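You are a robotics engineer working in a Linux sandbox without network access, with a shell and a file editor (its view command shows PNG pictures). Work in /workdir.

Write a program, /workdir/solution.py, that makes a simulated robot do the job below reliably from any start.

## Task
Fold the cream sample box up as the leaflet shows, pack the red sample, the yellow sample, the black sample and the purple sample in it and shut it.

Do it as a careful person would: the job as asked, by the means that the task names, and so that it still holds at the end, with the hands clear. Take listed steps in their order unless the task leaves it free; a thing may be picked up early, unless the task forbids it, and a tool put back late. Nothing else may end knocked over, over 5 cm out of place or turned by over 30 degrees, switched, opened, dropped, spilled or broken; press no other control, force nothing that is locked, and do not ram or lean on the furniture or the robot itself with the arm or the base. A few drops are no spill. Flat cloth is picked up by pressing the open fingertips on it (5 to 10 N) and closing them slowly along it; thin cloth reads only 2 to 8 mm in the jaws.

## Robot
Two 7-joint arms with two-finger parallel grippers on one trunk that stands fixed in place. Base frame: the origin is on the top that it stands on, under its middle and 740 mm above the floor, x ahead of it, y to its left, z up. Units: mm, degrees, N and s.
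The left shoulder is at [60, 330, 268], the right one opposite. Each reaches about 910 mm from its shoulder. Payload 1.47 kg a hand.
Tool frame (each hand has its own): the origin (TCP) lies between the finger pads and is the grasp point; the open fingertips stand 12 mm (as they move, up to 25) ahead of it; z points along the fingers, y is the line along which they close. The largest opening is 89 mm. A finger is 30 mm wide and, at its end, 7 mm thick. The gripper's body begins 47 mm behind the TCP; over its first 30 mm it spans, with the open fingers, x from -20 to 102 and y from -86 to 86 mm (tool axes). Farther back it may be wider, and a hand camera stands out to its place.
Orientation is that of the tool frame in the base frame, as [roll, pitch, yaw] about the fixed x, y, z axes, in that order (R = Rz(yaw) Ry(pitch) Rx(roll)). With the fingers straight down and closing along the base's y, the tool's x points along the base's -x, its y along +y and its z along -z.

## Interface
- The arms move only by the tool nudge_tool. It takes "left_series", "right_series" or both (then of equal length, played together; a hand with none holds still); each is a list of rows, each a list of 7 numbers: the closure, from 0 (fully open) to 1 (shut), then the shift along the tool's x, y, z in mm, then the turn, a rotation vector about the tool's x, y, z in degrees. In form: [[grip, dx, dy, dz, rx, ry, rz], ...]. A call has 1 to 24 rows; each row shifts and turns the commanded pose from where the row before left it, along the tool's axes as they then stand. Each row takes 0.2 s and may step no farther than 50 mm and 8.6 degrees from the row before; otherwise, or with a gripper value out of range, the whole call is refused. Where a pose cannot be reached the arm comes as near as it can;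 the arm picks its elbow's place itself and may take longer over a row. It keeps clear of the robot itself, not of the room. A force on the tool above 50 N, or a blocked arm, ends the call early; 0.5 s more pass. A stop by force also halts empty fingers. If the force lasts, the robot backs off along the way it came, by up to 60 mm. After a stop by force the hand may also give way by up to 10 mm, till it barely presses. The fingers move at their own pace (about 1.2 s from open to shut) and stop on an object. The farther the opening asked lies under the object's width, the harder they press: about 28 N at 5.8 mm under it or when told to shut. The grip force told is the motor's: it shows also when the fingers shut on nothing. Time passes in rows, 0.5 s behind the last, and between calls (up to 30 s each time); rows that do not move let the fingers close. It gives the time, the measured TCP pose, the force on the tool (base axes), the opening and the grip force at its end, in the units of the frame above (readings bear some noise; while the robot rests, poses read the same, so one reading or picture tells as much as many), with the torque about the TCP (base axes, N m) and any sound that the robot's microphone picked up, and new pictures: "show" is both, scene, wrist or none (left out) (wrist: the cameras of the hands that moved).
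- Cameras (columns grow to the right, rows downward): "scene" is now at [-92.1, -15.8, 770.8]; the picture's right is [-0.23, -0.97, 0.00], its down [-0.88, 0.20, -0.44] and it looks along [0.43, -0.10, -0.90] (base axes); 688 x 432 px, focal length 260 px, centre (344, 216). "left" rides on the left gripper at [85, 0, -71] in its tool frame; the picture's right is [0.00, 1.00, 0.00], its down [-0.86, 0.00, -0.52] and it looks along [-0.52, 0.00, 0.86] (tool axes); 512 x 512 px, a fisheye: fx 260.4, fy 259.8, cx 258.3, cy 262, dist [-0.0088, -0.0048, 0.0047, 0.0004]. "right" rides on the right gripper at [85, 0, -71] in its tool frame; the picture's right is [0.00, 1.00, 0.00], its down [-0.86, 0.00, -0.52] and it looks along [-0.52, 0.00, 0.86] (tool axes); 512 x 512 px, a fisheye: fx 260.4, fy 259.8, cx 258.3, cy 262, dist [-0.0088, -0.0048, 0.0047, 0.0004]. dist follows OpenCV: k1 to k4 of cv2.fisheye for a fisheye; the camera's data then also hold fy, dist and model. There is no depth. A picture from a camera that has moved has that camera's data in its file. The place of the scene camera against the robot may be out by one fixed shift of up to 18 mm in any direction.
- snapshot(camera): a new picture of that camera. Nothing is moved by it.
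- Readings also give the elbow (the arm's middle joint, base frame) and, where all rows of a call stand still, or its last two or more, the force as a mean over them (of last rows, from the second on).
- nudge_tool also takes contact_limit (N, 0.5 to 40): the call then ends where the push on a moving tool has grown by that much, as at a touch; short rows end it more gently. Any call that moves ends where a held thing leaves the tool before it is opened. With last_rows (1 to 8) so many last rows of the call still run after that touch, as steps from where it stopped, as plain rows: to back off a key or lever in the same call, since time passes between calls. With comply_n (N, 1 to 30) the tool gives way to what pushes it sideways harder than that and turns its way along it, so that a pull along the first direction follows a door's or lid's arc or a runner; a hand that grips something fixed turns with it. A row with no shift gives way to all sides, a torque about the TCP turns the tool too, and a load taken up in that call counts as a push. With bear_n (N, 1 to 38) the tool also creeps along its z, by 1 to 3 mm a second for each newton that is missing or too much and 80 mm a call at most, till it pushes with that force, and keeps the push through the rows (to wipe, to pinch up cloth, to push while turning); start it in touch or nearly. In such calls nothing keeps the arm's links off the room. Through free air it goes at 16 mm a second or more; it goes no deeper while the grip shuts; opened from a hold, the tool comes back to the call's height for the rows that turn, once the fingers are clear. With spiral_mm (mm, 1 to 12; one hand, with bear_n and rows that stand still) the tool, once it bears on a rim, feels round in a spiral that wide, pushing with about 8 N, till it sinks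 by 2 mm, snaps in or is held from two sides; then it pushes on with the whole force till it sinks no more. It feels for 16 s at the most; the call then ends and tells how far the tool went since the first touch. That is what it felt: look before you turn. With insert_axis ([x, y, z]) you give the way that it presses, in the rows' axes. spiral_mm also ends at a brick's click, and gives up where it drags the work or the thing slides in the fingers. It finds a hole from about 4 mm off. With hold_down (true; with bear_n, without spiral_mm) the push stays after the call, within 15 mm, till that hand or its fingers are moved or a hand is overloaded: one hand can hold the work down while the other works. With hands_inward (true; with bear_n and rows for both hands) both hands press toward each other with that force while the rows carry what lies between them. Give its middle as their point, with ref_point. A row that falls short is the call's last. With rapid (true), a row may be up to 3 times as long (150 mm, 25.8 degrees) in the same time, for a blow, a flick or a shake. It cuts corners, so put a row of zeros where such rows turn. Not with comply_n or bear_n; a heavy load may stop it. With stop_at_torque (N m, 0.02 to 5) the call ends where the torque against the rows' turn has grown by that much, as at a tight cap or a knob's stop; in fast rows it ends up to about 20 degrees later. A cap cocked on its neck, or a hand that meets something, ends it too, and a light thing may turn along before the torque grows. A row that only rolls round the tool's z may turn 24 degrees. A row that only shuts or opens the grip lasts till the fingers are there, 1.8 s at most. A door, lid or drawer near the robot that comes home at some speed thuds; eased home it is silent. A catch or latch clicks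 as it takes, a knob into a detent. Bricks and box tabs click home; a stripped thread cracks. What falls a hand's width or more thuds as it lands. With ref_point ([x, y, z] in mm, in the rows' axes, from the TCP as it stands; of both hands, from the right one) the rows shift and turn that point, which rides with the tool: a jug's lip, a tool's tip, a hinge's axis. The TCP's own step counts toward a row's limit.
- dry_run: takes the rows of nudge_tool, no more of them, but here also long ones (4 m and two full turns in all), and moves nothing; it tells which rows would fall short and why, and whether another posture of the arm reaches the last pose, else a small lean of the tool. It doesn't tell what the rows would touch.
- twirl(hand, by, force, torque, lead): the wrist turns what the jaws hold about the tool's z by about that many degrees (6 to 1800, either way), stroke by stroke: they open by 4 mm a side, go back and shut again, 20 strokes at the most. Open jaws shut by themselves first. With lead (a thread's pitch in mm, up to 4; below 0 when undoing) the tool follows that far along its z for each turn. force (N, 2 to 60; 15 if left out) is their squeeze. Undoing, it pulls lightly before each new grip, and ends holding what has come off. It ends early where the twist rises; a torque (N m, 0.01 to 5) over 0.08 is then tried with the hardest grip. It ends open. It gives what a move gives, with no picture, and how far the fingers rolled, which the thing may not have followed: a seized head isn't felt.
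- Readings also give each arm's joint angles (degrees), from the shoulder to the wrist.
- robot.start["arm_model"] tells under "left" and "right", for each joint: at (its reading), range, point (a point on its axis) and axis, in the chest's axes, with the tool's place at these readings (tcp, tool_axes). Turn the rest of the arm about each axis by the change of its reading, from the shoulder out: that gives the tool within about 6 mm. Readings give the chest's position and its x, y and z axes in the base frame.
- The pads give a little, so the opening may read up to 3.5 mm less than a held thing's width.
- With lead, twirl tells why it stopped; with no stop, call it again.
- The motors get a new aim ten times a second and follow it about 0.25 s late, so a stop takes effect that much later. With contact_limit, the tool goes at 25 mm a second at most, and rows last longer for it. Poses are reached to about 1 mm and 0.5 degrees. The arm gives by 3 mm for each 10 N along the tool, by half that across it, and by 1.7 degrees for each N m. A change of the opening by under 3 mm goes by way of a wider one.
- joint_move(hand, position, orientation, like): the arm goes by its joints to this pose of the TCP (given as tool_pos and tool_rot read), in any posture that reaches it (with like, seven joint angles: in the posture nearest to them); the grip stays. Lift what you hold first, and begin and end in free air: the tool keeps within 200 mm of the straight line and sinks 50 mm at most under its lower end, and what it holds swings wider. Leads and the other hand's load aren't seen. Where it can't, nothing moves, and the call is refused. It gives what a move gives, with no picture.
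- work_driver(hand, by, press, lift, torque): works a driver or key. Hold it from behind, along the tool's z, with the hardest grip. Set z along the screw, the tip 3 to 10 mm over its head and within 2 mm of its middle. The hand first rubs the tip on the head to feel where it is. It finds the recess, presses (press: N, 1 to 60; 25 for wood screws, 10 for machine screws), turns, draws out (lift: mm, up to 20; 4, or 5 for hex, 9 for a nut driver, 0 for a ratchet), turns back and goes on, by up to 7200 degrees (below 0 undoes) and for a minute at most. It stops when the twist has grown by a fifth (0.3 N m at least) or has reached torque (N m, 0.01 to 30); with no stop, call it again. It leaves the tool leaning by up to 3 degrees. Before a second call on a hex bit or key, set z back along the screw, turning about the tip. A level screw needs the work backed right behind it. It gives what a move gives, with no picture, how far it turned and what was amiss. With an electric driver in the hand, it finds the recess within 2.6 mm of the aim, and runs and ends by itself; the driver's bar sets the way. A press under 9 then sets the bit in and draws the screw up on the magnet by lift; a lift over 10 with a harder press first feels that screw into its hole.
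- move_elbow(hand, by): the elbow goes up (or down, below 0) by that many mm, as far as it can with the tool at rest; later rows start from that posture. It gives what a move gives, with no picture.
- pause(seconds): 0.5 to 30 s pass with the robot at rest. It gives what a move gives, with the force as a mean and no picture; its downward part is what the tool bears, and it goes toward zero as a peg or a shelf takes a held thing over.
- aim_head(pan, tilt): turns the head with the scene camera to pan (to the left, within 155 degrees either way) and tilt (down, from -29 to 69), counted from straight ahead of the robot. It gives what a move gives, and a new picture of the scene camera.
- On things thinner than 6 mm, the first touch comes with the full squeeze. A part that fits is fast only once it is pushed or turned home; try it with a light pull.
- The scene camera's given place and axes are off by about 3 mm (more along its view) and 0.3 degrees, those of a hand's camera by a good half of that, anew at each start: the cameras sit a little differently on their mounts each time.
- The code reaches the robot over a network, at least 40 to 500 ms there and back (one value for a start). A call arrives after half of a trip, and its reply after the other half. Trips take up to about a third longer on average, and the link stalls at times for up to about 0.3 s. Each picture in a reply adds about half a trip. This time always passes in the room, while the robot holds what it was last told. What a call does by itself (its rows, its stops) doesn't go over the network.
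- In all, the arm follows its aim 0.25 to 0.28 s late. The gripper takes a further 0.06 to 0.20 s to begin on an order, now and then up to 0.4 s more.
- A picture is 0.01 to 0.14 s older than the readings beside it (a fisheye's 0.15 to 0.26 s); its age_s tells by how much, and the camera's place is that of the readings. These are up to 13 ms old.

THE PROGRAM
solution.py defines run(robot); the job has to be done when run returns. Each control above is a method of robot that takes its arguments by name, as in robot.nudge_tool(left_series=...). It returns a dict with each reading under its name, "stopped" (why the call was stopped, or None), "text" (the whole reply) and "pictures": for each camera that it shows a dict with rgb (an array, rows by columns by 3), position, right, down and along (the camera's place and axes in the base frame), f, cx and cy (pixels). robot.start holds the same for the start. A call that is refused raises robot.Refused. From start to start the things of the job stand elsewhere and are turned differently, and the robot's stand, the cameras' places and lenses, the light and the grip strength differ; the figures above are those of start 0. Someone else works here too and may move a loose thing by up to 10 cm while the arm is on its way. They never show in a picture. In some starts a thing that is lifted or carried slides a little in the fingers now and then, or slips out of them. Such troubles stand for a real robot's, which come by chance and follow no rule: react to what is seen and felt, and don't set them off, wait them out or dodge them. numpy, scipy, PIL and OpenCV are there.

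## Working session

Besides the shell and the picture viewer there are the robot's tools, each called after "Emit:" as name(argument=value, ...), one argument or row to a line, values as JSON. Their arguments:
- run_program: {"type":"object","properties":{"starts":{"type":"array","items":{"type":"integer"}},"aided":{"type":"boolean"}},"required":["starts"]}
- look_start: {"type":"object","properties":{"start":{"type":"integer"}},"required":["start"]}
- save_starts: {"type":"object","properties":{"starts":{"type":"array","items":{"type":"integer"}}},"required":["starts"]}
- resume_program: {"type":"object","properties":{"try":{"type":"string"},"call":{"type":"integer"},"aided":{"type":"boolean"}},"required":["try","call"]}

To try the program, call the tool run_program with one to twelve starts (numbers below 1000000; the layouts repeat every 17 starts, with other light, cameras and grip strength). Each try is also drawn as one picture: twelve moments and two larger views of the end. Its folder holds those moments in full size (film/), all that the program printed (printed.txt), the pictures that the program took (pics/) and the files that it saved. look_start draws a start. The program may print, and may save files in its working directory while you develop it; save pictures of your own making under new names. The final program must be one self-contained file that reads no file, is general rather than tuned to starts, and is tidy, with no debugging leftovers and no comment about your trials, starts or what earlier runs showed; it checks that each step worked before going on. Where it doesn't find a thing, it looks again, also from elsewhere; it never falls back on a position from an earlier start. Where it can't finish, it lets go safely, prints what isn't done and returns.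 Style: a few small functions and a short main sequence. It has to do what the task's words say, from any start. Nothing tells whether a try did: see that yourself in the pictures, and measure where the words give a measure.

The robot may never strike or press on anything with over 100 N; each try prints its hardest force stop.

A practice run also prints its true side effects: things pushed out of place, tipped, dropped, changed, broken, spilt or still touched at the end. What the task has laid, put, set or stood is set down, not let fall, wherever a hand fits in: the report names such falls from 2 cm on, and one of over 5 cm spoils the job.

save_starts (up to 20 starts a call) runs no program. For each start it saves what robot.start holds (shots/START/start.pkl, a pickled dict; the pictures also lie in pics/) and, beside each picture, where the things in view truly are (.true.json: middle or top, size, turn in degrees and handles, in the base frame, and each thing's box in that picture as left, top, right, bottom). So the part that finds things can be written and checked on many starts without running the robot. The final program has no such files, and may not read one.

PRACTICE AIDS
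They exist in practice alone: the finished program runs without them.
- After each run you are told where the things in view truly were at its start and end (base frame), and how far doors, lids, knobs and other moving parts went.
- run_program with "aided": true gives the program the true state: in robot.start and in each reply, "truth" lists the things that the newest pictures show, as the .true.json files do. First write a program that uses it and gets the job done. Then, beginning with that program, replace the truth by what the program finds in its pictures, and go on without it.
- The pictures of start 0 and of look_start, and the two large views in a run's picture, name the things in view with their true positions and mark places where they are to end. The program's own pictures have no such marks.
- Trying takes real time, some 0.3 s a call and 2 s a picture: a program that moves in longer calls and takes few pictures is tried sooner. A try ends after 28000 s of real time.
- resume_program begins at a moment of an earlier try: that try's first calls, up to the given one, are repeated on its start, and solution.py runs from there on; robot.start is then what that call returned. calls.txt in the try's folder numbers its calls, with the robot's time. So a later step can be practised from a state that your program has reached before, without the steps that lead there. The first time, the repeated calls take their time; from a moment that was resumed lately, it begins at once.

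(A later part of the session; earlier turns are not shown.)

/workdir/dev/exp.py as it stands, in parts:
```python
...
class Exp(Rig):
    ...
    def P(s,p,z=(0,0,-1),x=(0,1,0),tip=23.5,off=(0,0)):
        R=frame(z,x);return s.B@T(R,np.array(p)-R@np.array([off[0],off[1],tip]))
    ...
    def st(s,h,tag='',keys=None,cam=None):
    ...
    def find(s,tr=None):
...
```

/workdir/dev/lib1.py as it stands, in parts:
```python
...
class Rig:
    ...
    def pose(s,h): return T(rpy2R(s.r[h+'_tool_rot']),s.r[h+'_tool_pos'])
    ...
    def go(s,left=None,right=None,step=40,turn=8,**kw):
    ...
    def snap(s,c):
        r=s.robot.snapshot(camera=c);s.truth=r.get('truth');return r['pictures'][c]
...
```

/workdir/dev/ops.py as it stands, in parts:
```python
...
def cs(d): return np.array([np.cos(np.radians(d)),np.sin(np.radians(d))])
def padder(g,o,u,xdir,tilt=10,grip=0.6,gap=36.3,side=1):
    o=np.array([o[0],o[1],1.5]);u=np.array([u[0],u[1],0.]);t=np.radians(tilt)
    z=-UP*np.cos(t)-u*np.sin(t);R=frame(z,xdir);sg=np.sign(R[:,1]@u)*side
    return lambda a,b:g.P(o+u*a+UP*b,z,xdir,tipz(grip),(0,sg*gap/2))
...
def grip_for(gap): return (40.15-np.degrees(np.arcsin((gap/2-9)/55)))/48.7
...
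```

View /tmp/a.png

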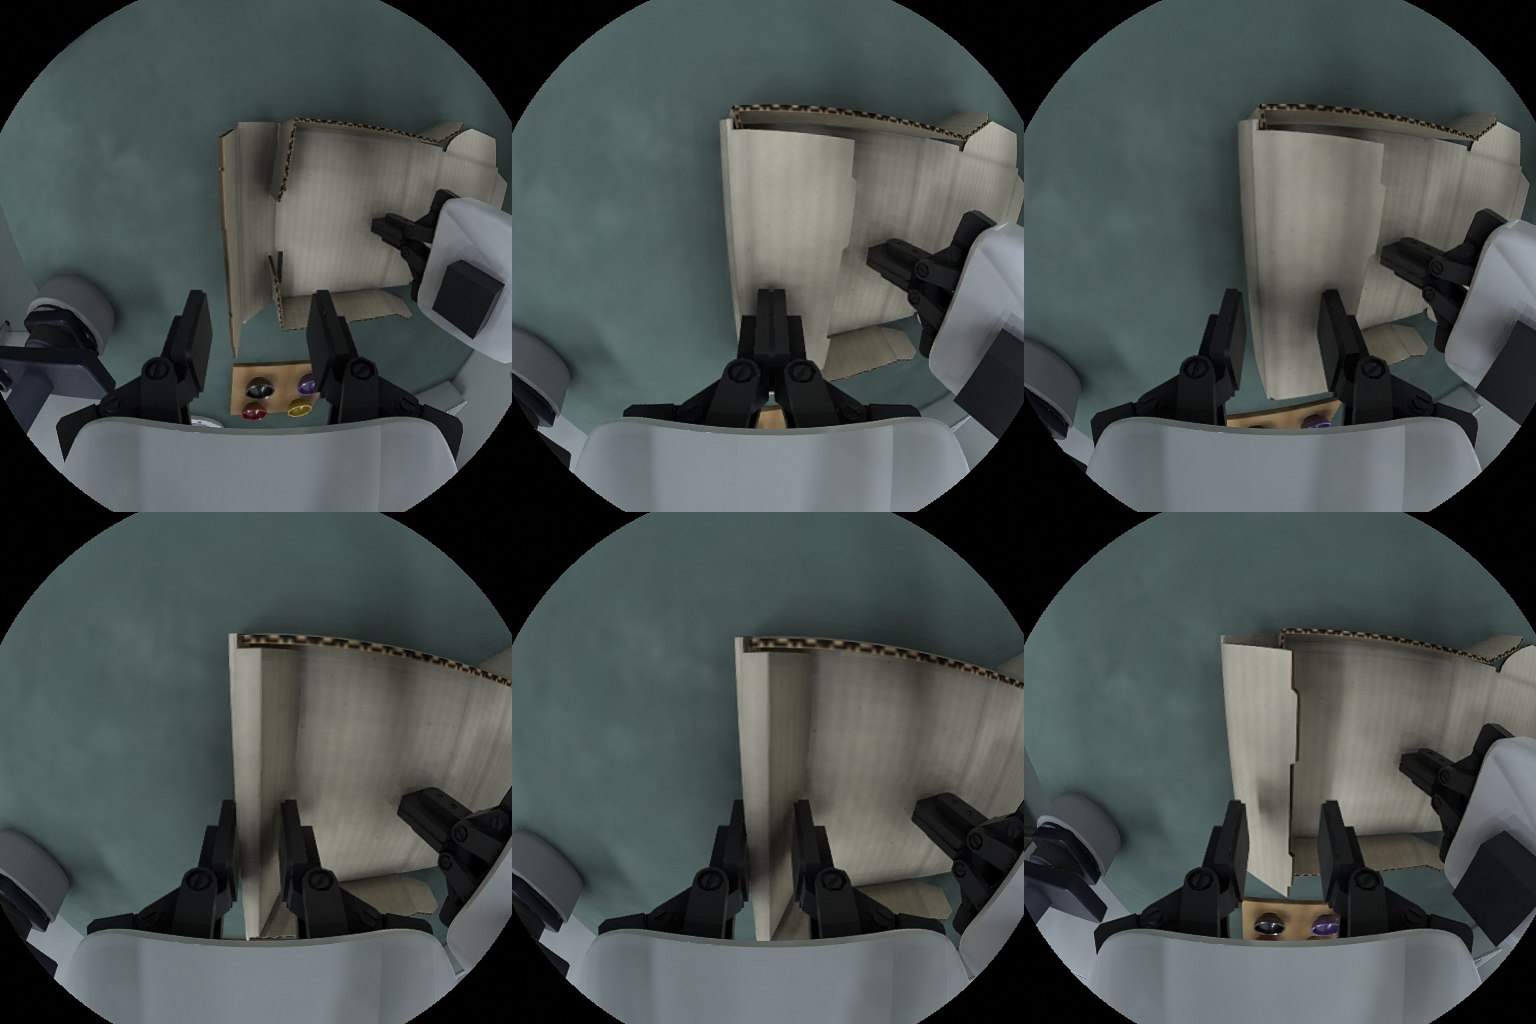

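```bash
cd /workdir; sed -n '/^def front_roll/,$p' runs/029_start7/solution.py; cat runs/029_start7/printed.txt; tail -20 runs/029_start7/calls.txt; grep -n "^#" runs/031_start7/log.txt | tail -12; sed -n '/^#16 /,/^#18 /p' runs/031_start7/log.txt
```

```text
def front_roll(g,h,xdir):
    if g.angles().get('front wall',50)<20:return
    def I(p,gap,tilt):
        gr=grip_for(gap+2);return (padder(g,(0,-66.5),(0,-1),xdir,tilt,gr,gap+7,side=-1)(*p),gr)
    g.go(**{h:[I((62,110),42,15)]});g.go(**{h:[I((62,62),42,15)]},step=20)
    g.go(**{h:[I(chain(a,b,r,5),42,15) for a,b,r in((45,50,28),(65,55,28),(85,62,28),(92,75,28),(92,90,27))]},step=8);g.st(h,'flat',FK,cam=h)
    g.go(**{h:[I(chain(91,b,r,5),gap,t) for b,r,gap,t in((105,27,40,13),(120,27,36,10),(135,28,30,7),(150,30,24,4),(162,33,18,2))]},step=5);g.st(h,'down',FK,cam=h)
    M=g.P((0,-63,14),(0,0,-1),xdir)
    g.go(**{h:[(M,grip_for(12)),(None,1),(None,1),(None,1)]},step=5);g.st(h,'pinch',FK,cam=h)
    print(g.r[h+'_finger_gap'])
    g.go(**{h:[(None,0.6),(None,0.6),(None,0.6),g.P((0,-63,80),(0,0,-1),xdir)]},step=20);g.st(h,'free',FK,cam=h)
def run(robot):
    g=Exp(robot);g.snap('right');g.find(g.truth);P=g.P
    g.go(left=[P((0,42,30),(0.05,-0.3,-1))]);g.go(left=[P((0,42,5),(0.05,-0.3,-1))],step=20);g.hold('left',28)
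    front_lift(g,'right',(-1,0,0))
    if g.angles().get('left side',0)>20: front_roll(g,'right',(-1,0,0))
pass1 r [  -0.8 -111.7   41.3] e [-0.8 -4.   2.2] F [ 2.3 -9.4  6.7] b=([303.0, 67.0, 1.0], -95.0, 0) fw=-0.1 iw=32.6 lfe=79.0 ls=81.3 rfe=81.1 rs=82.7 wt=25.3 
back r [  -1.4 -142.7    4.7] e [0. 0. 0.] F [0.  0.  0.2] b=([303.0, 67.0, 1.0], -95.0, 0) fw=-0.1 iw=11.4 lfe=79.0 ls=81.3 rfe=81.1 rs=82.7 wt=7.5 
pass2 r [   0.1 -100.6   30.9] e [ 0.2 -2.5  0.7] F [ 0.4 -3.9  2.5] b=([303.0, 67.0, 1.0], -95.0, 0) fw=9.3 iw=33.7 lfe=79.0 ls=81.3 rfe=81.1 rs=82.7 wt=28.3 
pinched r [   0.5 -114.4   25. ] e [0.5 2.7 0.7] F [-0.2  4.   1.6] b=([303.0, 67.0, 1.0], -95.0, 0) fw=8.1 iw=48.5 lfe=79.0 ls=81.3 rfe=81.1 rs=82.7 wt=31.4 
over r [  1.7 -63.2  71.9] e [ 1.6 -2.9 -0.4] F [ 1.2 -2.7 -2.2] b=([303.0, 66.0, 5.0], -94.0, 3) fw=83.9 iw=8.3 lfe=88.7 ls=85.0 rfe=88.7 rs=85.0 wt=7.7 
rest r [  0.8 -92.9 118.5] e [0. 0. 0.] F [-0.5  0.8  0.2] b=([302.0, 66.0, 1.0], -94.0, 0) fw=44.9 iw=21.2 lfe=81.8 ls=85.0 rs=85.0 wt=13.5 
flat r [  0.3 -55.6  51.9] e [0.3 0.8 3.2] F [ 1.1 -0.9  4.8] b=([302.0, 66.0, 1.0], -94.0, 0) fw=90.8 iw=46.1 lfe=93.1 ls=82.9 rfe=92.8 rs=83.5 wt=32.4 
down r [ -2.2 -55.5  25.3] e [-2.   1.5  7. ] F [-0.9 -1.1 11.9] b=([302.0, 66.0, 1.0], -94.0, 0) fw=90.3 iw=103.9 lfe=91.3 ls=86.5 rfe=91.3 rs=86.5 wt=52.8 
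pinch r [ -1.7 -60.9  18.7] e [-1.6  2.   4.7] F [0.3 0.  8.8] b=([302.0, 66.0, 1.0], -94.0, 0) fw=90.6 iw=120.3 lfe=90.0 ls=87.8 rfe=90.0 rs=87.8 wt=59.1 
9.4
free r [  0.7 -61.9  79.9] e [0. 0. 0.] F [-0.3 -0.6  1. ] b=([302.0, 66.0, 1.0], -94.0, 0) fw=51.5 iw=65.4 lfe=84.6 ls=86.7 rfe=85.5 rs=87.8 wt=30.5 
112 222.0 s snapshot
113 224.6 s nudge_tool
114 224.8 s snapshot
115 226.6 s nudge_tool
116 226.8 s snapshot
117 230.0 s nudge_tool
118 232.7 s pause
119 233.1 s snapshot
120 235.4 s nudge_tool
121 235.7 s snapshot
122 237.2 s nudge_tool
123 238.6 s nudge_tool
124 242.4 s nudge_tool
125 242.7 s snapshot
126 246.1 s nudge_tool
127 246.4 s snapshot
128 248.3 s nudge_tool
129 248.6 s snapshot
130 251.9 s nudge_tool
131 252.3 s snapshot
27:#10 snapshot {'camera': 'right'} t=None STOP=None
28:#11 nudge_tool {'right_series': 5} t=251.9 STOP=None
32:#12 nudge_tool {'right_series': 9} t=254.5 STOP=None
36:#13 snapshot {'camera': 'right'} t=None STOP=None
37:#14 nudge_tool {'right_series': 10} t=257.7 STOP=None
41:#15 snapshot {'camera': 'right'} t=None STOP=None
42:#16 nudge_tool {'right_series': 4} t=259.7 STOP=None
46:#17 snapshot {'camera': 'right'} t=None STOP=None
47:#18 nudge_tool {'right_series': 4} t=261.7 STOP=None
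51:#19 snapshot {'camera': 'right'} t=None STOP=None
52:#20 nudge_tool {'right_series': 7} t=265.7 STOP=None
56:#21 snapshot {'camera': 'right'} t=None STOP=None
#16 nudge_tool {'right_series': 4} t=259.7 STOP=None
    l [349.8, 62.9, 29.8] [176.2, 15.4, -5.4] F[1.8, 2.6, 25.9] g0.0 q[141.1, -59.7, -101.8, 130.6, -54.6, 62.8, 71.1]
    r [244.3, 72.1, 46.8] [179.3, -0.1, 85.4] F[3.0, -6.4, 22.9] g20.1 q[42.5, 14.2, 22.6, 134.6, -11.3, 32.4, -11.5]
    | right joints allow a turn about the tool's z of: [200.0, -200.0]
#17 snapshot {'camera': 'right'} t=None STOP=None
#18 nudge_tool {'right_series': 4} t=261.7 STOP=None
```

```bash
cd /workdir/dev; cat > t1.py <<'E'
def run(robot):
    g=Exp(robot);g.snap('right');g.find(g.truth);P=g.P;h='right';xdir=(-1,0,0)
    g.grip['right']=1
    W=lambda y,z:g.P((0,y,z),(0,0,-1),xdir)
    def S(t,cam=None): g.st(h,t,['front','side','wall top','inner'],cam=cam);print('   gap',g.r[h+'_finger_gap'],g.r[h+'_finger_force'])
    S('start',h)
    g.cmd[h]=g.pose(h)
    g.go(right=[W(-65,19)],step=2);S('out')
    g.go(right=[(None,grip_for(16))]);g.go(right=[(None,grip_for(10.5))]);S('light',h)
    g.go(right=[W(-64.5,13)],step=2);S('down1',h)
    g.go(right=[W(-64.5,7)],step=2);S('down2',h)
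    g.go(right=[W(-63,7)],step=2);S('in',h)
    g.go(right=[(None,1)]);S('hard',h)
    g.go(right=[(None,0.6)]);g.go(right=[W(-63,80)],step=20);S('free',h)
E
./mk
```

```text
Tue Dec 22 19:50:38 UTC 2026
```

Emit:
resume_program(
  try="029_start7",
  call=129,
  aided=true,
)

```text
start 7: the program ran to its end; ended at 266 s after 17 calls; force stops 0; side effects: sample box is still touched; picture: runs/032_start7/film.png
truly, at the start (base frame, mm): cream sample box middle [163.0, 130.0, 2.0], turned -98.0 degrees; red sample middle [189.0, -238.0, 18.0], turned -11.0 degrees; cream sample box inside top [165.0, 130.0, 3.0], turned -98.0 degrees; yellow sample middle [264.0, -252.0, 18.0], turned -11.0 degrees; black sample middle [203.0, -163.0, 18.0], turned -11.0 degrees; purple sample middle [278.0, -177.0, 18.0], turned -11.0 degrees; blue work t-shirt middle [592.0, -533.0, 48.0], its own corners (two of the hem, then the upper outer ends) [[498.0, -541.0, 8.0], [602.0, -513.0, 6.0], [512.0, -662.0, 16.0], [523.0, -473.0, 5.0]], the middle of its top edge [703.0, -565.0, 8.0], 12% lying open; cream sample box lid flap middle [413.0, 94.0, 2.0], turned to 0.0 degrees (shut 90.0, open 0.0); cream sample box right lid wing middle [324.0, 8.0, 2.0], turned to 0.0 degrees (shut 90.0, open 0.0); cream sample box lid middle [335.0, 106.0, 2.0], turned to -0.0 degrees (shut 90.0, open 0.0); white laundry tub middle [600.0, -555.0, 45.0], turned -90.0 degrees; cream sample box left lid wing middle [351.0, 203.0, 2.0], turned to 0.0 degrees (shut 90.0, open 0.0); cream sample box right back ear middle [236.0, 10.0, 2.0], turned to 0.0 degrees (shut 90.0, open 0.0); cream sample box back wall middle [252.0, 118.0, 2.0], turned to -0.0 degrees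 (shut 90.0, open 0.0); cream sample box left back ear middle [266.0, 225.0, 2.0], turned to 0.0 degrees (shut 90.0, open 0.0); folded blue work t-shirt middle [189.0, -564.0, 29.0], turned -89.0 degrees
truly, at the end (base frame, mm): cream sample box middle [302.0, 65.0, 1.0], turned -94.0 degrees; red sample middle [189.0, -238.0, 18.0], turned -11.0 degrees; cream sample box inside top [303.0, 65.0, 3.0], turned -94.0 degrees; yellow sample middle [264.0, -252.0, 18.0], turned -11.0 degrees; black sample middle [203.0, -163.0, 18.0], turned -11.0 degrees; purple sample middle [278.0, -177.0, 18.0], turned -11.0 degrees; cream sample box back wall middle [391.0, 58.0, 2.0], turned to 0.6 degrees (shut 90.0, open 0.0); cream sample box inner wall middle [227.0, 70.0, 53.0], turned to 70.7 degrees (shut 90.0, open 0.0); cream sample box wall top middle [207.0, 72.0, 41.0], turned to 33.2 degrees (shut 90.0, open 0.0); cream sample box front wall middle [221.0, 71.0, 19.0], turned to 51.9 degrees (shut 90.0, open 0.0); cream sample box left front ear middle [240.0, 129.0, 26.0], turned to 84.7 degrees (shut 90.0, open 0.0); cream sample box left side middle [308.0, 153.0, 24.0], turned to 86.7 degrees (shut 90.0, open 0.0); cream sample box right front ear middle [232.0, 11.0, 25.0], turned to 85.7 degrees (shut 90.0, open 0.0); cream sample box right side middle [295.0, -22.0, 24.0], turned to 88.0 degrees (shut 90.0, open 0.0); cream sample box left back ear middle [394.0, 159.0, 23.0], turned to -30.7 degrees (shut 90.0, open 0.0); cream sample box right back ear middle [380.0, -40.0, 23.0], turned to -28.4 degrees (shut 90.0, open 0.0)
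truly, parts that move: cream sample box lid flap turns from 90 (shut) to 0 (open) degrees: 0 at the start, 0 to 0 on the way, 0 at the end; cream sample box right lid wing turns from 90 (shut) to 0 (open) degrees: 0 at the start, 0 to 0 on the way, 0 at the end; cream sample box lid turns from 90 (shut) to 0 (open) degrees: -0 at the start, -0.3 to -0 on the way, -0.3 at the end; cream sample box left lid wing turns from 90 (shut) to 0 (open) degrees: 0 at the start, 0 to 0 on the way, 0 at the end; cream sample box right back ear turns from 90 (shut) to 0 (open) degrees: 0 at the start, -28.4 to 0 on the way, -28.4 at the end; cream sample box back wall turns from 90 (shut) to 0 (open) degrees: -0 at the start, -0 to 0.8 on the way, 0.6 at the end; cream sample box left back ear turns from 90 (shut) to 0 (open) degrees: 0 at the start, -30.8 to 0 on the way, -30.7 at the end; cream sample box inner wall turns from 90 (shut) to 0 (open) degrees: 21.2 at the start, 21.2 to 120.6 on the way, 70.7 at the end
start r [ -4.5 -63.4  18.5] e [0. 0. 0.] F [-0.4 -0.5  9.1] fw=90.6 iw=120.0 lfe=90.0 ls=87.8 rfe=90.0 rs=87.8 wt=59.3 
   gap 9.2 19.9
out r [ -3.4 -63.7  18.4] e [-3.2  1.3 -0.6] F [-7.   2.2  2.3] fw=90.6 iw=119.7 lfe=90.0 ls=87.9 rfe=90.0 rs=87.9 wt=59.7 
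   gap 9.2 19.9
light r [ -3.1 -63.2  18.3] e [-2.9  1.9 -0.7] F [-0.9  3.   0.9] fw=90.5 iw=120.5 lfe=89.9 ls=87.9 rfe=89.9 rs=87.9 wt=55.8 
   gap 10.6 4.5
down1 r [  0.9 -63.6  11.1] e [ 1.   0.9 -1.9] F [-0.3  2.7  5.2] fw=90.6 iw=120.0 lfe=90.0 ls=87.9 rfe=90.0 rs=87.9 wt=58.6 
   gap 9.8 2.9
down2 r [  1.7 -63.5   6.8] e [0. 0. 0.] F [-0.2  1.9  0. ] fw=90.5 iw=119.5 lfe=90.0 ls=87.9 rfe=90.0 rs=88.0 wt=59.0 stopped in row 3 (right hand): the held thing left the tool; the commanded pose is now the
   gap 9.8 2.3
in r [  1.  -63.7   7.3] e [ 1.  -0.7  0.3] F [ 2.7  1.1 -1.6] fw=90.5 iw=119.5 lfe=90.0 ls=87.9 rfe=90.0 rs=88.0 wt=59.1 
   gap 9.8 3.2
hard r [  0.7 -64.    7.5] e [ 0.6 -1.   0.5] F [ 2.8 -0.1  0.4] fw=90.6 iw=119.8 lfe=90.0 ls=87.9 rfe=90.0 rs=88.0 wt=59.6 
   gap 9.5 17.6
free r [ -0.2 -64.   80.4] e [0. 0. 0.] F [-0.3 -0.1 -0.2] fw=51.9 iw=70.7 lfe=84.7 ls=86.7 rfe=85.7 rs=88.0 wt=33.2 
   gap 35.2 0.1
```

```bash
cd /workdir/dev; cat > t1.py <<'E'
def run(robot):
    g=Exp(robot);g.snap('right');g.find(g.truth);P=g.P;h='right';xdir=(-1,0,0)
    g.grip['right']=grip_for(19)
    W=lambda y,z:g.P((0,y,z),(0,0,-1),xdir)
    def S(t,cam=None): g.st(h,t,['front','side','wall top','inner'],cam=cam);print('   gap',g.r[h+'_finger_gap'],g.r[h+'_finger_force'])
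    S('start',h)
    g.cmd[h]=g.pose(h)
    g.go(right=[W(-59,25)],step=2);S('up')
    g.go(right=[(W(-61,27),grip_for(12))],step=1);S('closing')
    g.go(right=[(W(-62.5,27),1)],step=1);S('hard',h)
    g.go(right=[W(-63,22)],step=2);S('down1')
    g.go(right=[W(-63,17)],step=2);S('down2',h)
    g.go(right=[(None,0.6)]);g.go(right=[W(-63,80)],step=20);S('free',h)
E
./mk
```

```text
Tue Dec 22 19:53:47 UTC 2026
```

Emit:
resume_program(
  try="031_start7",
  call=136,
  aided=true,
)

```text
start 7: the program ran to its end; ended at 272 s after 12 calls; force stops 0; side effects: sample box is still touched; picture: runs/033_start7/film.png
truly, at the start (base frame, mm): cream sample box middle [163.0, 130.0, 2.0], turned -98.0 degrees; red sample middle [189.0, -238.0, 18.0], turned -11.0 degrees; cream sample box inside top [165.0, 130.0, 3.0], turned -98.0 degrees; yellow sample middle [264.0, -252.0, 18.0], turned -11.0 degrees; black sample middle [203.0, -163.0, 18.0], turned -11.0 degrees; purple sample middle [278.0, -177.0, 18.0], turned -11.0 degrees; blue work t-shirt middle [592.0, -533.0, 48.0], its own corners (two of the hem, then the upper outer ends) [[498.0, -541.0, 8.0], [602.0, -513.0, 6.0], [512.0, -662.0, 16.0], [523.0, -473.0, 5.0]], the middle of its top edge [703.0, -565.0, 8.0], 12% lying open; cream sample box lid flap middle [413.0, 94.0, 2.0], turned to 0.0 degrees (shut 90.0, open 0.0); cream sample box right lid wing middle [324.0, 8.0, 2.0], turned to 0.0 degrees (shut 90.0, open 0.0); cream sample box lid middle [335.0, 106.0, 2.0], turned to -0.0 degrees (shut 90.0, open 0.0); white laundry tub middle [600.0, -555.0, 45.0], turned -90.0 degrees; cream sample box left lid wing middle [351.0, 203.0, 2.0], turned to 0.0 degrees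 (shut 90.0, open 0.0); cream sample box right back ear middle [236.0, 10.0, 2.0], turned to 0.0 degrees (shut 90.0, open 0.0); cream sample box back wall middle [252.0, 118.0, 2.0], turned to -0.0 degrees (shut 90.0, open 0.0); cream sample box left back ear middle [266.0, 225.0, 2.0], turned to 0.0 degrees (shut 90.0, open 0.0); folded blue work t-shirt middle [189.0, -564.0, 29.0], turned -89.0 degrees
truly, at the end (base frame, mm): cream sample box middle [302.0, 65.0, 1.0], turned -94.0 degrees; red sample middle [189.0, -238.0, 18.0], turned -11.0 degrees; cream sample box inside top [304.0, 65.0, 3.0], turned -94.0 degrees; yellow sample middle [264.0, -252.0, 18.0], turned -11.0 degrees; black sample middle [203.0, -163.0, 18.0], turned -11.0 degrees; purple sample middle [278.0, -177.0, 18.0], turned -11.0 degrees; cream sample box inner wall middle [228.0, 70.0, 57.0], turned to 34.8 degrees (shut 90.0, open 0.0); cream sample box back wall middle [391.0, 58.0, 2.0], turned to 0.8 degrees (shut 90.0, open 0.0); cream sample box wall top middle [209.0, 71.0, 40.0], turned to 56.4 degrees (shut 90.0, open 0.0); cream sample box front wall middle [222.0, 70.0, 19.0], turned to 52.1 degrees (shut 90.0, open 0.0); cream sample box left front ear middle [241.0, 129.0, 26.0], turned to 84.7 degrees (shut 90.0, open 0.0); cream sample box right front ear middle [233.0, 11.0, 24.0], turned to 87.3 degrees (shut 90.0, open 0.0); cream sample box left side middle [308.0, 152.0, 24.0], turned to 86.7 degrees (shut 90.0, open 0.0); cream sample box right side middle [296.0, -22.0, 24.0], turned to 90.0 degrees (shut 90.0, open 0.0); cream sample box right back ear middle [380.0, -40.0, 24.0], turned to -28.3 degrees (shut 90.0, open 0.0); cream sample box left back ear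 middle [394.0, 159.0, 23.0], turned to -30.7 degrees (shut 90.0, open 0.0)
truly, parts that move: cream sample box lid flap turns from 90 (shut) to 0 (open) degrees: 0 at the start, 0 to 0 on the way, 0 at the end; cream sample box right lid wing turns from 90 (shut) to 0 (open) degrees: 0 at the start, 0 to 0 on the way, 0 at the end; cream sample box lid turns from 90 (shut) to 0 (open) degrees: -0 at the start, -0.3 to -0 on the way, -0.3 at the end; cream sample box left lid wing turns from 90 (shut) to 0 (open) degrees: 0 at the start, 0 to 0 on the way, 0 at the end; cream sample box right back ear turns from 90 (shut) to 0 (open) degrees: 0 at the start, -28.4 to 0 on the way, -28.3 at the end; cream sample box back wall turns from 90 (shut) to 0 (open) degrees: -0 at the start, -0 to 0.8 on the way, 0.8 at the end; cream sample box left back ear turns from 90 (shut) to 0 (open) degrees: 0 at the start, -30.8 to 0 on the way, -30.7 at the end; cream sample box inner wall turns from 90 (shut) to 0 (open) degrees: 21.2 at the start, 21.2 to 61.8 on the way, 34.8 at the end
start r [ -1.5 -58.   23.4] e [0. 0. 0.] F [ 1.8 -4.6 12.4] fw=90.6 iw=57.1 lfe=90.4 ls=90.2 rfe=90.5 rs=90.2 wt=98.0 
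   gap 20.0 7.4
up r [ -1.7 -57.8  23.2] e [-1.6  1.1 -1.8] F [-4.7 -2.1  4.4] fw=90.5 iw=57.1 lfe=90.0 ls=90.2 rfe=90.0 rs=90.2 wt=98.0 
   gap 20.0 7.8
closing r [ -0.6 -58.4  23.1] e [-0.5  2.5 -3.9] F [-5.   0.5 -0.1] fw=89.9 iw=58.9 lfe=89.6 ls=90.2 rfe=89.6 rs=90.2 wt=97.3 
   gap 19.7 15.3
hard r [  0.  -59.5  23.1] e [ 0.2  2.8 -3.9] F [-4.7  1.5  0.6] fw=88.8 iw=61.3 lfe=89.5 ls=90.2 rfe=89.5 rs=90.2 wt=96.7 
   gap 19.1 20.0
down1 r [  0.2 -59.7  23.1] e [0.4 3.2 1.1] F [ 3.9 -0.8 13.9] fw=88.6 iw=61.5 lfe=89.5 ls=90.2 rfe=89.5 rs=90.2 wt=96.7 
   gap 18.6 19.6
down2 r [  0.2 -59.8  23.1] e [0.4 3.1 6.1] F [ 8.9 -1.8 24.4] fw=88.6 iw=61.8 lfe=89.5 ls=90.2 rfe=89.5 rs=90.2 wt=96.6 
   gap 18.6 19.9
free r [  1.  -64.4  67.3] e [0. 0. 0.] F [-0.2  0.2 -1.3] fw=52.1 iw=34.8 lfe=84.7 ls=86.7 rfe=87.3 rs=90.0 wt=56.4 
   gap 35.2 0.1
```

```bash
cd /workdir/dev; cat >> ops.py <<'E'
def chain3(fw,wt,tot,r,off=1.5):
    return 45*cs(fw)+6.8*cs(fw+wt)+r*cs(fw+tot)+off*cs(fw+tot-90)
def roll2(g,h,xdir,fw=89,wt=48,r=25):
    def S(t,cam=None): g.st(h,t,['front','side','wall top','inner'],cam=cam);print('   gap',g.r[h+'_finger_gap'],g.r[h+'_finger_force'])
    def I(p,gap,tilt):
        gr=grip_for(gap+2);return (padder(g,(0,-66.5),(0,-1),xdir,tilt,gr,gap,side=-1)(*p),gr)
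    W=lambda y,z:g.P((0,y,z),(0,0,-1),xdir)
    g.go(**{h:[I((62,100),40,12),I((50,78),40,12),I((30,74),40,12)]},step=15)
    g.go(**{h:[I(chain3(a,wt,b,r,o),40,12) for a,b,o in((60,85,6),(70,85,3),(80,85,1.5),(fw,90,1.5))]},step=8);S('flat')
    g.go(**{h:[I(chain3(fw,wt,b,r),gap,t) for b,gap,t in((105,38,11),(120,35,9),(135,30,6),(150,23,3))]},step=5);S('150')
    g.go(**{h:[I(chain3(fw,wt,b,r),gap,t) for b,gap,t in((160,18.5,1),(170,14.5,0),(180,10,0))]},step=3);S('180',h)
    g.go(**{h:[W(-63.5,23)]},step=2);S('down1')
    g.go(**{h:[W(-63.5,18)]},step=2);S('down2')
    g.go(**{h:[(None,1)]});S('hard')
    g.go(**{h:[W(-63.5,12)]},step=2);S('down3',h)
    g.go(**{h:[(None,0.6)]});g.go(**{h:[W(-63,80)]},step=20);S('free',h)
E
cat > t1.py <<'E'
def run(robot):
    g=Exp(robot);g.snap('right');g.find(g.truth);P=g.P;h='right';xdir=(-1,0,0)
    g.grip['right']=0.6
    roll2(g,h,xdir)
E
./mk
```

```text
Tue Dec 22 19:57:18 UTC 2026
```

Emit:
resume_program(
  try="031_start7",
  call=142,
  aided=true,
)

```text
start 7: the program ran to its end; ended at 287 s after 14 calls; force stops 0; side effects: sample box is still touched; sample box roll is still touched; sample box inner is still touched; picture: runs/034_start7/film.png
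truly, at the start (base frame, mm): cream sample box middle [163.0, 130.0, 2.0], turned -98.0 degrees; red sample middle [189.0, -238.0, 18.0], turned -11.0 degrees; cream sample box inside top [165.0, 130.0, 3.0], turned -98.0 degrees; yellow sample middle [264.0, -252.0, 18.0], turned -11.0 degrees; black sample middle [203.0, -163.0, 18.0], turned -11.0 degrees; purple sample middle [278.0, -177.0, 18.0], turned -11.0 degrees; blue work t-shirt middle [592.0, -533.0, 48.0], its own corners (two of the hem, then the upper outer ends) [[498.0, -541.0, 8.0], [602.0, -513.0, 6.0], [512.0, -662.0, 16.0], [523.0, -473.0, 5.0]], the middle of its top edge [703.0, -565.0, 8.0], 12% lying open; cream sample box lid flap middle [413.0, 94.0, 2.0], turned to 0.0 degrees (shut 90.0, open 0.0); cream sample box right lid wing middle [324.0, 8.0, 2.0], turned to 0.0 degrees (shut 90.0, open 0.0); cream sample box lid middle [335.0, 106.0, 2.0], turned to -0.0 degrees (shut 90.0, open 0.0); white laundry tub middle [600.0, -555.0, 45.0], turned -90.0 degrees; cream sample box left lid wing middle [351.0, 203.0, 2.0], turned to 0.0 degrees (shut 90.0, open 0.0); cream sample box right back ear middle [236.0, 10.0, 2.0], turned to 0.0 degrees (shut 90.0, open 0.0); cream sample box back wall middle [252.0, 118.0, 2.0], turned to -0.0 degrees (shut 90.0, open 0.0); cream sample box left back ear middle [266.0, 225.0, 2.0], turned to 0.0 degrees (shut 90.0, open 0.0); folded blue work t-shirt middle [189.0, -564.0, 29.0], turned -89.0 degrees
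truly, at the end (base frame, mm): cream sample box middle [302.0, 66.0, 1.0], turned -95.0 degrees; red sample middle [189.0, -238.0, 18.0], turned -11.0 degrees; cream sample box inside top [304.0, 66.0, 3.0], turned -95.0 degrees; yellow sample middle [264.0, -252.0, 18.0], turned -11.0 degrees; black sample middle [203.0, -163.0, 18.0], turned -11.0 degrees; purple sample middle [278.0, -177.0, 18.0], turned -11.0 degrees; cream sample box wall top middle [238.0, 71.0, 47.0], turned to 87.1 degrees (shut 90.0, open 0.0); cream sample box inner wall middle [258.0, 70.0, 33.0], turned to 44.6 degrees (shut 90.0, open 0.0); cream sample box front wall middle [235.0, 72.0, 24.0], turned to 87.5 degrees (shut 90.0, open 0.0); cream sample box back wall middle [391.0, 59.0, 2.0], turned to 0.8 degrees (shut 90.0, open 0.0); cream sample box left front ear middle [244.0, 129.0, 24.0], turned to 89.4 degrees (shut 90.0, open 0.0); cream sample box left side middle [310.0, 152.0, 24.0], turned to 89.7 degrees (shut 90.0, open 0.0); cream sample box right side middle [295.0, -20.0, 24.0], turned to 90.1 degrees (shut 90.0, open 0.0); cream sample box left back ear middle [396.0, 158.0, 24.0], turned to -30.7 degrees (shut 90.0, open 0.0); cream sample box right back ear middle [380.0, -39.0, 24.0], turned to -28.3 degrees (shut 90.0, open 0.0); cream sample box lid middle [475.0, 52.0, 2.0], turned to -0.4 degrees (shut 90.0, open 0.0)
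truly, parts that move: cream sample box lid flap turns from 90 (shut) to 0 (open) degrees: 0 at the start, 0 to 0 on the way, 0 at the end; cream sample box right lid wing turns from 90 (shut) to 0 (open) degrees: 0 at the start, 0 to 0 on the way, 0 at the end; cream sample box lid turns from 90 (shut) to 0 (open) degrees: -0 at the start, -0.4 to -0 on the way, -0.4 at the end; cream sample box left lid wing turns from 90 (shut) to 0 (open) degrees: 0 at the start, 0 to 0 on the way, 0 at the end; cream sample box right back ear turns from 90 (shut) to 0 (open) degrees: 0 at the start, -28.4 to 0 on the way, -28.3 at the end; cream sample box back wall turns from 90 (shut) to 0 (open) degrees: -0 at the start, -0 to 0.8 on the way, 0.8 at the end; cream sample box left back ear turns from 90 (shut) to 0 (open) degrees: 0 at the start, -30.7 to 0 on the way, -30.7 at the end; cream sample box wall top turns from 90 (shut) to 0 (open) degrees: 98 at the start, 56.2 to 98.2 on the way, 87.1 at the end
flat r [ -1.3 -58.6  52. ] e [-1.4 -1.6  3. ] F [ 2.5 -2.7  6.5] fw=71.3 iw=32.1 lfe=87.1 ls=85.7 rs=89.6 wt=68.0 
   gap 39.0 1.5
150 r [ -2.4 -63.1  38.9] e [-2.3 -3.3  7.7] F [ 7.7 -9.4 18.7] fw=90.7 iw=47.9 lfe=93.1 ls=89.2 rs=89.5 wt=89.5 
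   gap 31.4 11.8
180 r [ -2.5 -65.4  36.4] e [-2.4 -0.2  8.9] F [ 7.3 -5.3 20.8] fw=90.6 iw=60.2 lfe=92.2 ls=90.2 rs=90.2 wt=95.8 
   gap 30.6 14.0
down1 r [ -3.8 -61.9  31.5] e [-3.6  1.4  8.5] F [ 4.8 -2.3 16.8] fw=89.3 iw=60.8 lfe=89.6 ls=90.2 rs=90.2 wt=96.6 
   gap 27.9 13.0
down2 r [ -3.7 -61.8  29.6] e [-3.6  1.4 11.6] F [ 8.1 -2.7 25.4] fw=89.4 iw=60.8 lfe=89.6 ls=90.2 rs=90.2 wt=96.5 
   gap 29.7 12.6
hard r [ -3.9 -61.9  29. ] e [-3.8  1.3 11. ] F [ 6.5 -4.1 22.9] fw=89.5 iw=60.8 lfe=89.6 ls=90.2 rs=90.2 wt=96.5 
   gap 30.6 12.7
down3 r [ -4.3 -61.2  21.4] e [-4.   2.   9.4] F [ 2.8 -1.2 17.7] fw=89.6 iw=60.9 lfe=89.6 ls=90.2 rs=90.2 wt=96.3 
   gap 38.8 10.5
free r [ -2.2 -60.1  34.8] e [0. 0. 0.] F [ 1.7 -0.4  5.6] fw=87.5 iw=44.6 lfe=89.4 ls=89.7 rs=90.1 wt=87.0 stopped in row 3 (right hand): the held thing left the tool; the commanded pose is now the
   gap 39.6 3.5
```

```bash
cd /workdir/dev; cat >> ops.py <<'E'
def roll3(g,h,xdir,fw=88,wt=42):
    def S(t,cam=None): g.st(h,t,['front','side','wall top','inner'],cam=cam);print('   gap',g.r[h+'_finger_gap'],g.r[h+'_finger_force'])
    def I(p,gap,tilt):
        gr=grip_for(gap+2);return (padder(g,(0,-66.5),(0,-1),xdir,tilt,gr,gap,side=-1)(*p),gr)
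    def J(b,r,t):
        p=chain3(fw,wt,b,r);return I(p,(45*cs(fw)[0]+1.5-p[0])/cs(t)[0],t)
    W=lambda y,z:g.P((0,y,z),(0,0,-1),xdir)
    g.go(**{h:[I((62,110),50,15),I((62,72),50,15)]},step=20)
    g.go(**{h:[I(chain3(a,w,b,r,5),50,15) for a,w,b,r in((45,15,40,36),(65,20,50,36),(85,25,60,37))]+[I(chain3(91,35,75,38,2),50,15),J(90,38,15)]},step=8);S('flat')
    g.go(**{h:[J(*a) for a in((105,36,12),(120,33,9),(135,28,6))]},step=5);S('135')
    g.go(**{h:[J(*a) for a in((150,24,3),(165,21,1))]},step=3);S('165')
    g.go(**{h:[J(180,20,0)]},step=3);S('180',h)
E
cat > t1.py <<'E'
def run(robot):
    g=Exp(robot);g.snap('right');g.find(g.truth);P=g.P;h='right';xdir=(-1,0,0)
    g.grip['right']=grip_for(52)
    roll3(g,h,xdir)
    def S(t,cam=None): g.st(h,t,['front','side','wall top','inner'],cam=cam);print('   gap',g.r[h+'_finger_gap'],g.r[h+'_finger_force'])
    W=lambda y,z:g.P((0,y,z),(0,0,-1),xdir)
    g.go(**{h:[W(-64.5,25)]},step=2);S('down1')
    g.go(**{h:[W(-64.5,19)]},step=2);S('down2')
    g.go(**{h:[(None,1)]});S('hard')
    g.go(**{h:[W(-64.5,13)]},step=2);S('down3',h)
E
./mk
```

```text
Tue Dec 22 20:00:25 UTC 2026
```

Emit:
resume_program(
  try="029_start7",
  call=121,
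  aided=true,
)

```text
start 7: the program ran to its end; ended at 255 s after 12 calls; force stops 0; side effects: sample box is still touched; sample box front is still touched; sample box inner is still touched; picture: runs/035_start7/film.png
truly, at the start (base frame, mm): cream sample box middle [163.0, 130.0, 2.0], turned -98.0 degrees; red sample middle [189.0, -238.0, 18.0], turned -11.0 degrees; cream sample box inside top [165.0, 130.0, 3.0], turned -98.0 degrees; yellow sample middle [264.0, -252.0, 18.0], turned -11.0 degrees; black sample middle [203.0, -163.0, 18.0], turned -11.0 degrees; purple sample middle [278.0, -177.0, 18.0], turned -11.0 degrees; blue work t-shirt middle [592.0, -533.0, 48.0], its own corners (two of the hem, then the upper outer ends) [[498.0, -541.0, 8.0], [602.0, -513.0, 6.0], [512.0, -662.0, 16.0], [523.0, -473.0, 5.0]], the middle of its top edge [703.0, -565.0, 8.0], 12% lying open; cream sample box lid flap middle [413.0, 94.0, 2.0], turned to 0.0 degrees (shut 90.0, open 0.0); cream sample box right lid wing middle [324.0, 8.0, 2.0], turned to 0.0 degrees (shut 90.0, open 0.0); cream sample box lid middle [335.0, 106.0, 2.0], turned to -0.0 degrees (shut 90.0, open 0.0); white laundry tub middle [600.0, -555.0, 45.0], turned -90.0 degrees; cream sample box left lid wing middle [351.0, 203.0, 2.0], turned to 0.0 degrees (shut 90.0, open 0.0); cream sample box right back ear middle [236.0, 10.0, 2.0], turned to 0.0 degrees (shut 90.0, open 0.0); cream sample box back wall middle [252.0, 118.0, 2.0], turned to -0.0 degrees (shut 90.0, open 0.0); cream sample box left back ear middle [266.0, 225.0, 2.0], turned to 0.0 degrees (shut 90.0, open 0.0); folded blue work t-shirt middle [189.0, -564.0, 29.0], turned -89.0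 degrees
truly, at the end (base frame, mm): cream sample box middle [302.0, 66.0, 1.0], turned -94.0 degrees; red sample middle [189.0, -238.0, 18.0], turned -11.0 degrees; cream sample box inside top [303.0, 66.0, 3.0], turned -94.0 degrees; yellow sample middle [264.0, -252.0, 18.0], turned -11.0 degrees; black sample middle [203.0, -163.0, 18.0], turned -11.0 degrees; purple sample middle [278.0, -177.0, 18.0], turned -11.0 degrees; cream sample box wall top middle [239.0, 71.0, 48.0], turned to 59.7 degrees (shut 90.0, open 0.0); cream sample box inner wall middle [242.0, 70.0, 28.0], turned to 119.7 degrees (shut 90.0, open 0.0); cream sample box front wall middle [235.0, 71.0, 24.0], turned to 90.6 degrees (shut 90.0, open 0.0); cream sample box back wall middle [391.0, 59.0, 2.0], turned to 0.8 degrees (shut 90.0, open 0.0); cream sample box left front ear middle [243.0, 129.0, 25.0], turned to 90.0 degrees (shut 90.0, open 0.0); cream sample box right front ear middle [234.0, 12.0, 25.0], turned to 90.0 degrees (shut 90.0, open 0.0); cream sample box left side middle [308.0, 153.0, 24.0], turned to 87.7 degrees (shut 90.0, open 0.0); cream sample box right side middle [295.0, -21.0, 24.0], turned to 87.7 degrees (shut 90.0, open 0.0); cream sample box left back ear middle [394.0, 159.0, 23.0], turned to -30.7 degrees (shut 90.0, open 0.0); cream sample box right back ear middle [379.0, -40.0, 23.0], turned to -28.4 degrees (shut 90.0, open 0.0)
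truly, parts that move: cream sample box lid flap turns from 90 (shut) to 0 (open) degrees: 0 at the start, 0 to 0 on the way, 0 at the end; cream sample box right lid wing turns from 90 (shut) to 0 (open) degrees: 0 at the start, 0 to 0 on the way, 0 at the end; cream sample box lid turns from 90 (shut) to 0 (open) degrees: -0 at the start, -0.3 to -0 on the way, -0.3 at the end; cream sample box left lid wing turns from 90 (shut) to 0 (open) degrees: 0 at the start, 0 to 0 on the way, 0 at the end; cream sample box right back ear turns from 90 (shut) to 0 (open) degrees: 0 at the start, -28.4 to 0 on the way, -28.4 at the end; cream sample box back wall turns from 90 (shut) to 0 (open) degrees: -0 at the start, -0 to 0.8 on the way, 0.8 at the end; cream sample box left back ear turns from 90 (shut) to 0 (open) degrees: 0 at the start, -30.8 to 0 on the way, -30.7 at the end; cream sample box inner wall turns from 90 (shut) to 0 (open) degrees: 21.2 at the start, 21.2 to 122.8 on the way, 119.7 at the end
flat r [ -0.9 -46.5  49.2] e [-0.7  0.9  1.1] F [ 1.  -0.5  4.4] fw=90.9 iw=49.6 lfe=93.6 ls=82.9 rfe=93.2 rs=83.5 wt=35.4 
   gap 44.1 0.2
135 r [ -1.6 -54.5  36.1] e [-1.3  1.5  2.7] F [ 1.2 -1.   6. ] fw=88.6 iw=89.8 lfe=90.3 ls=83.3 rfe=90.4 rs=83.5 wt=36.2 
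   gap 28.8 5.5
165 r [ -1.1 -57.6  35. ] e [-1.   4.9  1.6] F [-1.9  5.7  0.2] fw=88.5 iw=103.1 lfe=89.4 ls=83.9 rfe=89.4 rs=83.9 wt=33.6 
   gap 23.7 16.0
180 r [ -0.9 -59.9  34.9] e [-0.7  5.3  1.8] F [-0.7  6.3  2.1] fw=89.2 iw=112.8 lfe=89.5 ls=85.2 rfe=89.5 rs=85.2 wt=33.7 
   gap 19.4 15.6
down1 r [ -1.  -62.   31.6] e [-0.9  2.5  6.6] F [ 5.3  0.1 13.7] fw=90.3 iw=122.6 lfe=89.8 ls=86.7 rfe=89.8 rs=86.7 wt=40.8 
   gap 13.3 18.6
down2 r [ -2.7 -62.5  24.9] e [-2.5  2.   5.9] F [ 2.7 -1.  11.7] fw=90.5 iw=122.5 lfe=89.9 ls=87.2 rfe=89.9 rs=87.2 wt=48.1 
   gap 12.5 7.9
hard r [ -2.7 -63.8  23.1] e [-2.5  0.7  4.1] F [-0.8 -1.4  6.8] fw=90.7 iw=122.8 lfe=90.0 ls=87.4 rfe=90.0 rs=87.4 wt=54.8 
   gap 9.6 19.7
down3 r [ -2.7 -64.   22.5] e [-2.6  0.4  9.5] F [ 5.5 -4.1 21.5] fw=90.6 iw=119.9 lfe=90.0 ls=87.7 rfe=90.0 rs=87.7 wt=59.5 
   gap 9.2 19.5
```

```bash
cd /workdir/dev; tail -13 ../runs/035_start7/calls.txt; cat > t1.py <<'E'
def run(robot):
    g=Exp(robot);g.snap('right');g.find(g.truth);P=g.P;h='right';xdir=(-1,0,0)
    g.grip['right']=grip_for(11)
    def S(t,cam=None): g.st(h,t,['front','side','wall top','inner'],cam=cam);print('   gap',g.r[h+'_finger_gap'],g.r[h+'_finger_force'])
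    W=lambda y,z:g.P((0,y,z),(0,0,-1),xdir)
    S('start')
    g.go(**{h:[W(-62,34)]},step=2);S('out')
    g.go(**{h:[W(-62,30)]},step=2);S('down1')
    g.go(**{h:[W(-62,25)]},step=2);S('down2')
    g.go(**{h:[W(-62,20)]},step=2);S('down3')
    g.go(**{h:[(None,1)]});S('hard')
    g.go(**{h:[W(-59,15)]},step=2);S('down4',h)
    g.go(**{h:[(None,0.6)]});g.go(**{h:[W(-59,70)]},step=20);S('free',h)
E
./mk
```

```text
121 235.7 s snapshot
122 236.1 s snapshot
123 238.2 s nudge_tool
124 242.9 s nudge_tool
125 244.7 s nudge_tool
126 245.9 s nudge_tool
127 247.6 s nudge_tool
128 247.9 s snapshot
129 250.1 s nudge_tool
130 251.4 s nudge_tool
131 252.6 s nudge_tool
132 254.0 s nudge_tool
133 254.3 s snapshot
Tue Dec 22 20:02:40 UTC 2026
```

Emit:
resume_program(
  try="035_start7",
  call=128,
  aided=true,
)

```text
start 7: the program ran to its end; ended at 261 s after 11 calls; force stops 0; side effects: sample box is still touched; picture: runs/036_start7/film.png
truly, at the start (base frame, mm): cream sample box middle [163.0, 130.0, 2.0], turned -98.0 degrees; red sample middle [189.0, -238.0, 18.0], turned -11.0 degrees; cream sample box inside top [165.0, 130.0, 3.0], turned -98.0 degrees; yellow sample middle [264.0, -252.0, 18.0], turned -11.0 degrees; black sample middle [203.0, -163.0, 18.0], turned -11.0 degrees; purple sample middle [278.0, -177.0, 18.0], turned -11.0 degrees; blue work t-shirt middle [592.0, -533.0, 48.0], its own corners (two of the hem, then the upper outer ends) [[498.0, -541.0, 8.0], [602.0, -513.0, 6.0], [512.0, -662.0, 16.0], [523.0, -473.0, 5.0]], the middle of its top edge [703.0, -565.0, 8.0], 12% lying open; cream sample box lid flap middle [413.0, 94.0, 2.0], turned to 0.0 degrees (shut 90.0, open 0.0); cream sample box right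 lid wing middle [324.0, 8.0, 2.0], turned to 0.0 degrees (shut 90.0, open 0.0); cream sample box lid middle [335.0, 106.0, 2.0], turned to -0.0 degrees (shut 90.0, open 0.0); white laundry tub middle [600.0, -555.0, 45.0], turned -90.0 degrees; cream sample box left lid wing middle [351.0, 203.0, 2.0], turned to 0.0 degrees (shut 90.0, open 0.0); cream sample box right back ear middle [236.0, 10.0, 2.0], turned to 0.0 degrees (shut 90.0, open 0.0); cream sample box back wall middle [252.0, 118.0, 2.0], turned to -0.0 degrees (shut 90.0, open 0.0); cream sample box left back ear middle [266.0, 225.0, 2.0], turned to 0.0 degrees (shut 90.0, open 0.0); folded blue work t-shirt middle [189.0, -564.0, 29.0], turned -89.0 degrees
truly, at the end (base frame, mm): cream sample box middle [301.0, 65.0, 1.0], turned -94.0 degrees; red sample middle [189.0, -238.0, 18.0], turned -11.0 degrees; cream sample box inside top [303.0, 65.0, 3.0], turned -94.0 degrees; yellow sample middle [264.0, -252.0, 18.0], turned -11.0 degrees; black sample middle [203.0, -163.0, 18.0], turned -11.0 degrees; purple sample middle [278.0, -177.0, 18.0], turned -11.0 degrees; cream sample box inner wall middle [226.0, 71.0, 53.0], turned to 71.4 degrees (shut 90.0, open 0.0); cream sample box back wall middle [390.0, 59.0, 2.0], turned to 0.7 degrees (shut 90.0, open 0.0); cream sample box wall top middle [207.0, 73.0, 40.0], turned to 30.7 degrees (shut 90.0, open 0.0); cream sample box front wall middle [221.0, 72.0, 19.0], turned to 51.8 degrees (shut 90.0, open 0.0); cream sample box left front ear middle [240.0, 130.0, 26.0], turned to 84.7 degrees (shut 90.0, open 0.0); cream sample box right front ear middle [232.0, 12.0, 25.0], turned to 85.5 degrees (shut 90.0, open 0.0); cream sample box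 left side middle [308.0, 153.0, 24.0], turned to 86.7 degrees (shut 90.0, open 0.0); cream sample box right side middle [295.0, -22.0, 24.0], turned to 87.7 degrees (shut 90.0, open 0.0); cream sample box left back ear middle [394.0, 159.0, 23.0], turned to -30.7 degrees (shut 90.0, open 0.0); cream sample box right back ear middle [379.0, -40.0, 23.0], turned to -28.4 degrees (shut 90.0, open 0.0)
truly, parts that move: cream sample box lid flap turns from 90 (shut) to 0 (open) degrees: 0 at the start, 0 to 0 on the way, 0 at the end; cream sample box right lid wing turns from 90 (shut) to 0 (open) degrees: 0 at the start, 0 to 0 on the way, 0 at the end; cream sample box lid turns from 90 (shut) to 0 (open) degrees: -0 at the start, -0.3 to -0 on the way, -0.3 at the end; cream sample box left lid wing turns from 90 (shut) to 0 (open) degrees: 0 at the start, 0 to 0 on the way, 0 at the end; cream sample box right back ear turns from 90 (shut) to 0 (open) degrees: 0 at the start, -28.4 to 0 on the way, -28.4 at the end; cream sample box back wall turns from 90 (shut) to 0 (open) degrees: -0 at the start, -0 to 0.8 on the way, 0.7 at the end; cream sample box left back ear turns from 90 (shut) to 0 (open) degrees: 0 at the start, -30.8 to 0 on the way, -30.7 at the end; cream sample box inner wall turns from 90 (shut) to 0 (open) degrees: 21.2 at the start, 21.2 to 123.5 on the way, 71.4 at the end
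start r [ -1.2 -59.4  34.8] e [0. 0. 0.] F [-1.2  6.3  2.9] fw=89.2 iw=112.8 lfe=89.5 ls=85.2 rfe=89.5 rs=85.2 wt=33.7 
   gap 18.8 14.9
out r [ -1.2 -61.1  34.7] e [-1.   1.1  0.7] F [-2.6  6.5  2.8] fw=89.9 iw=120.7 lfe=89.6 ls=86.4 rfe=89.6 rs=86.4 wt=35.4 
   gap 14.8 11.4
down1 r [ -1.3 -61.7  33.9] e [-1.2  0.4  3.9] F [1.6 5.4 8.4] fw=90.4 iw=123.5 lfe=89.8 ls=86.7 rfe=89.8 rs=86.7 wt=37.2 
   gap 13.3 9.7
down2 r [ -1.5 -62.   30.5] e [-1.5  0.1  5.5] F [ 2.4  4.6 13.6] fw=90.4 iw=123.0 lfe=89.9 ls=87.0 rfe=89.9 rs=87.0 wt=43.9 
   gap 12.4 8.4
down3 r [ -2.1 -62.8  23. ] e [-2.  -0.6  3. ] F [-1.3  4.1  8.9] fw=90.5 iw=122.1 lfe=89.9 ls=87.4 rfe=89.9 rs=87.4 wt=51.6 
   gap 11.1 6.0
hard r [ -2.1 -63.7  21.5] e [-2.  -1.5  1.5] F [-2.6  3.1  4.8] fw=90.6 iw=121.8 lfe=90.0 ls=87.6 rfe=90.0 rs=87.6 wt=57.2 
   gap 9.1 19.9
down4 r [ -2.1 -63.7  21.2] e [-2.1 -4.4  6.2] F [ 3.7 -3.3 18.3] fw=90.6 iw=120.0 lfe=90.0 ls=87.7 rfe=90.0 rs=87.7 wt=59.4 
   gap 9.1 19.5
free r [  0.5 -64.3  67. ] e [0. 0. 0.] F [0.5 0.5 0.2] fw=51.8 iw=71.4 lfe=84.7 ls=86.7 rfe=85.5 rs=87.7 wt=30.7 
   gap 35.3 0.1
```

```bash
cd /workdir/dev; sed -i 's/I(chain3(91,35,75,38,2),50,15)/I(chain3(88,35,75,38,2),50,15)/' ops.py; cat > t1.py <<'E'
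def run(robot):
    g=Exp(robot);g.snap('right');g.find(g.truth);P=g.P;h='right';xdir=(-1,0,0)
    g.grip['right']=grip_for(52)
    def S(t,cam=None): g.st(h,t,['front','side','wall top','inner'],cam=cam);print('   gap',g.r[h+'_finger_gap'],g.r[h+'_finger_force'])
    W=lambda y,z,x=0:g.P((x,y,z),(0,0,-1),xdir)
    g.go(right=[(W(-70,110),1),(None,1),(None,1),(None,1)])
    for x in(-52,52):
        g.go(right=[W(-68,65,x)]);g.go(right=[W(-68,42,x)],step=8);g.r=g.robot.pause(seconds=1.5);S('ear')
        g.go(right=[W(-68,65,x)]);S('off')
    g.go(right=[W(-70,110)])
    roll3(g,h,xdir)
    g.go(**{h:[W(-64.5,25)]},step=2);S('down1')
    g.go(**{h:[W(-64.5,19)]},step=2);S('down2')
    g.go(**{h:[W(-64.5,13)]},step=2);S('down3')
    g.go(**{h:[(None,1)]});S('hard')
    g.go(**{h:[W(-64.5,8)]},step=2);S('down4',h)
    g.go(**{h:[(None,0.6)]});g.go(**{h:[W(-64,70)]},step=20);S('free',h)
E
./mk
```

```text
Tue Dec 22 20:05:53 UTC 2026
```

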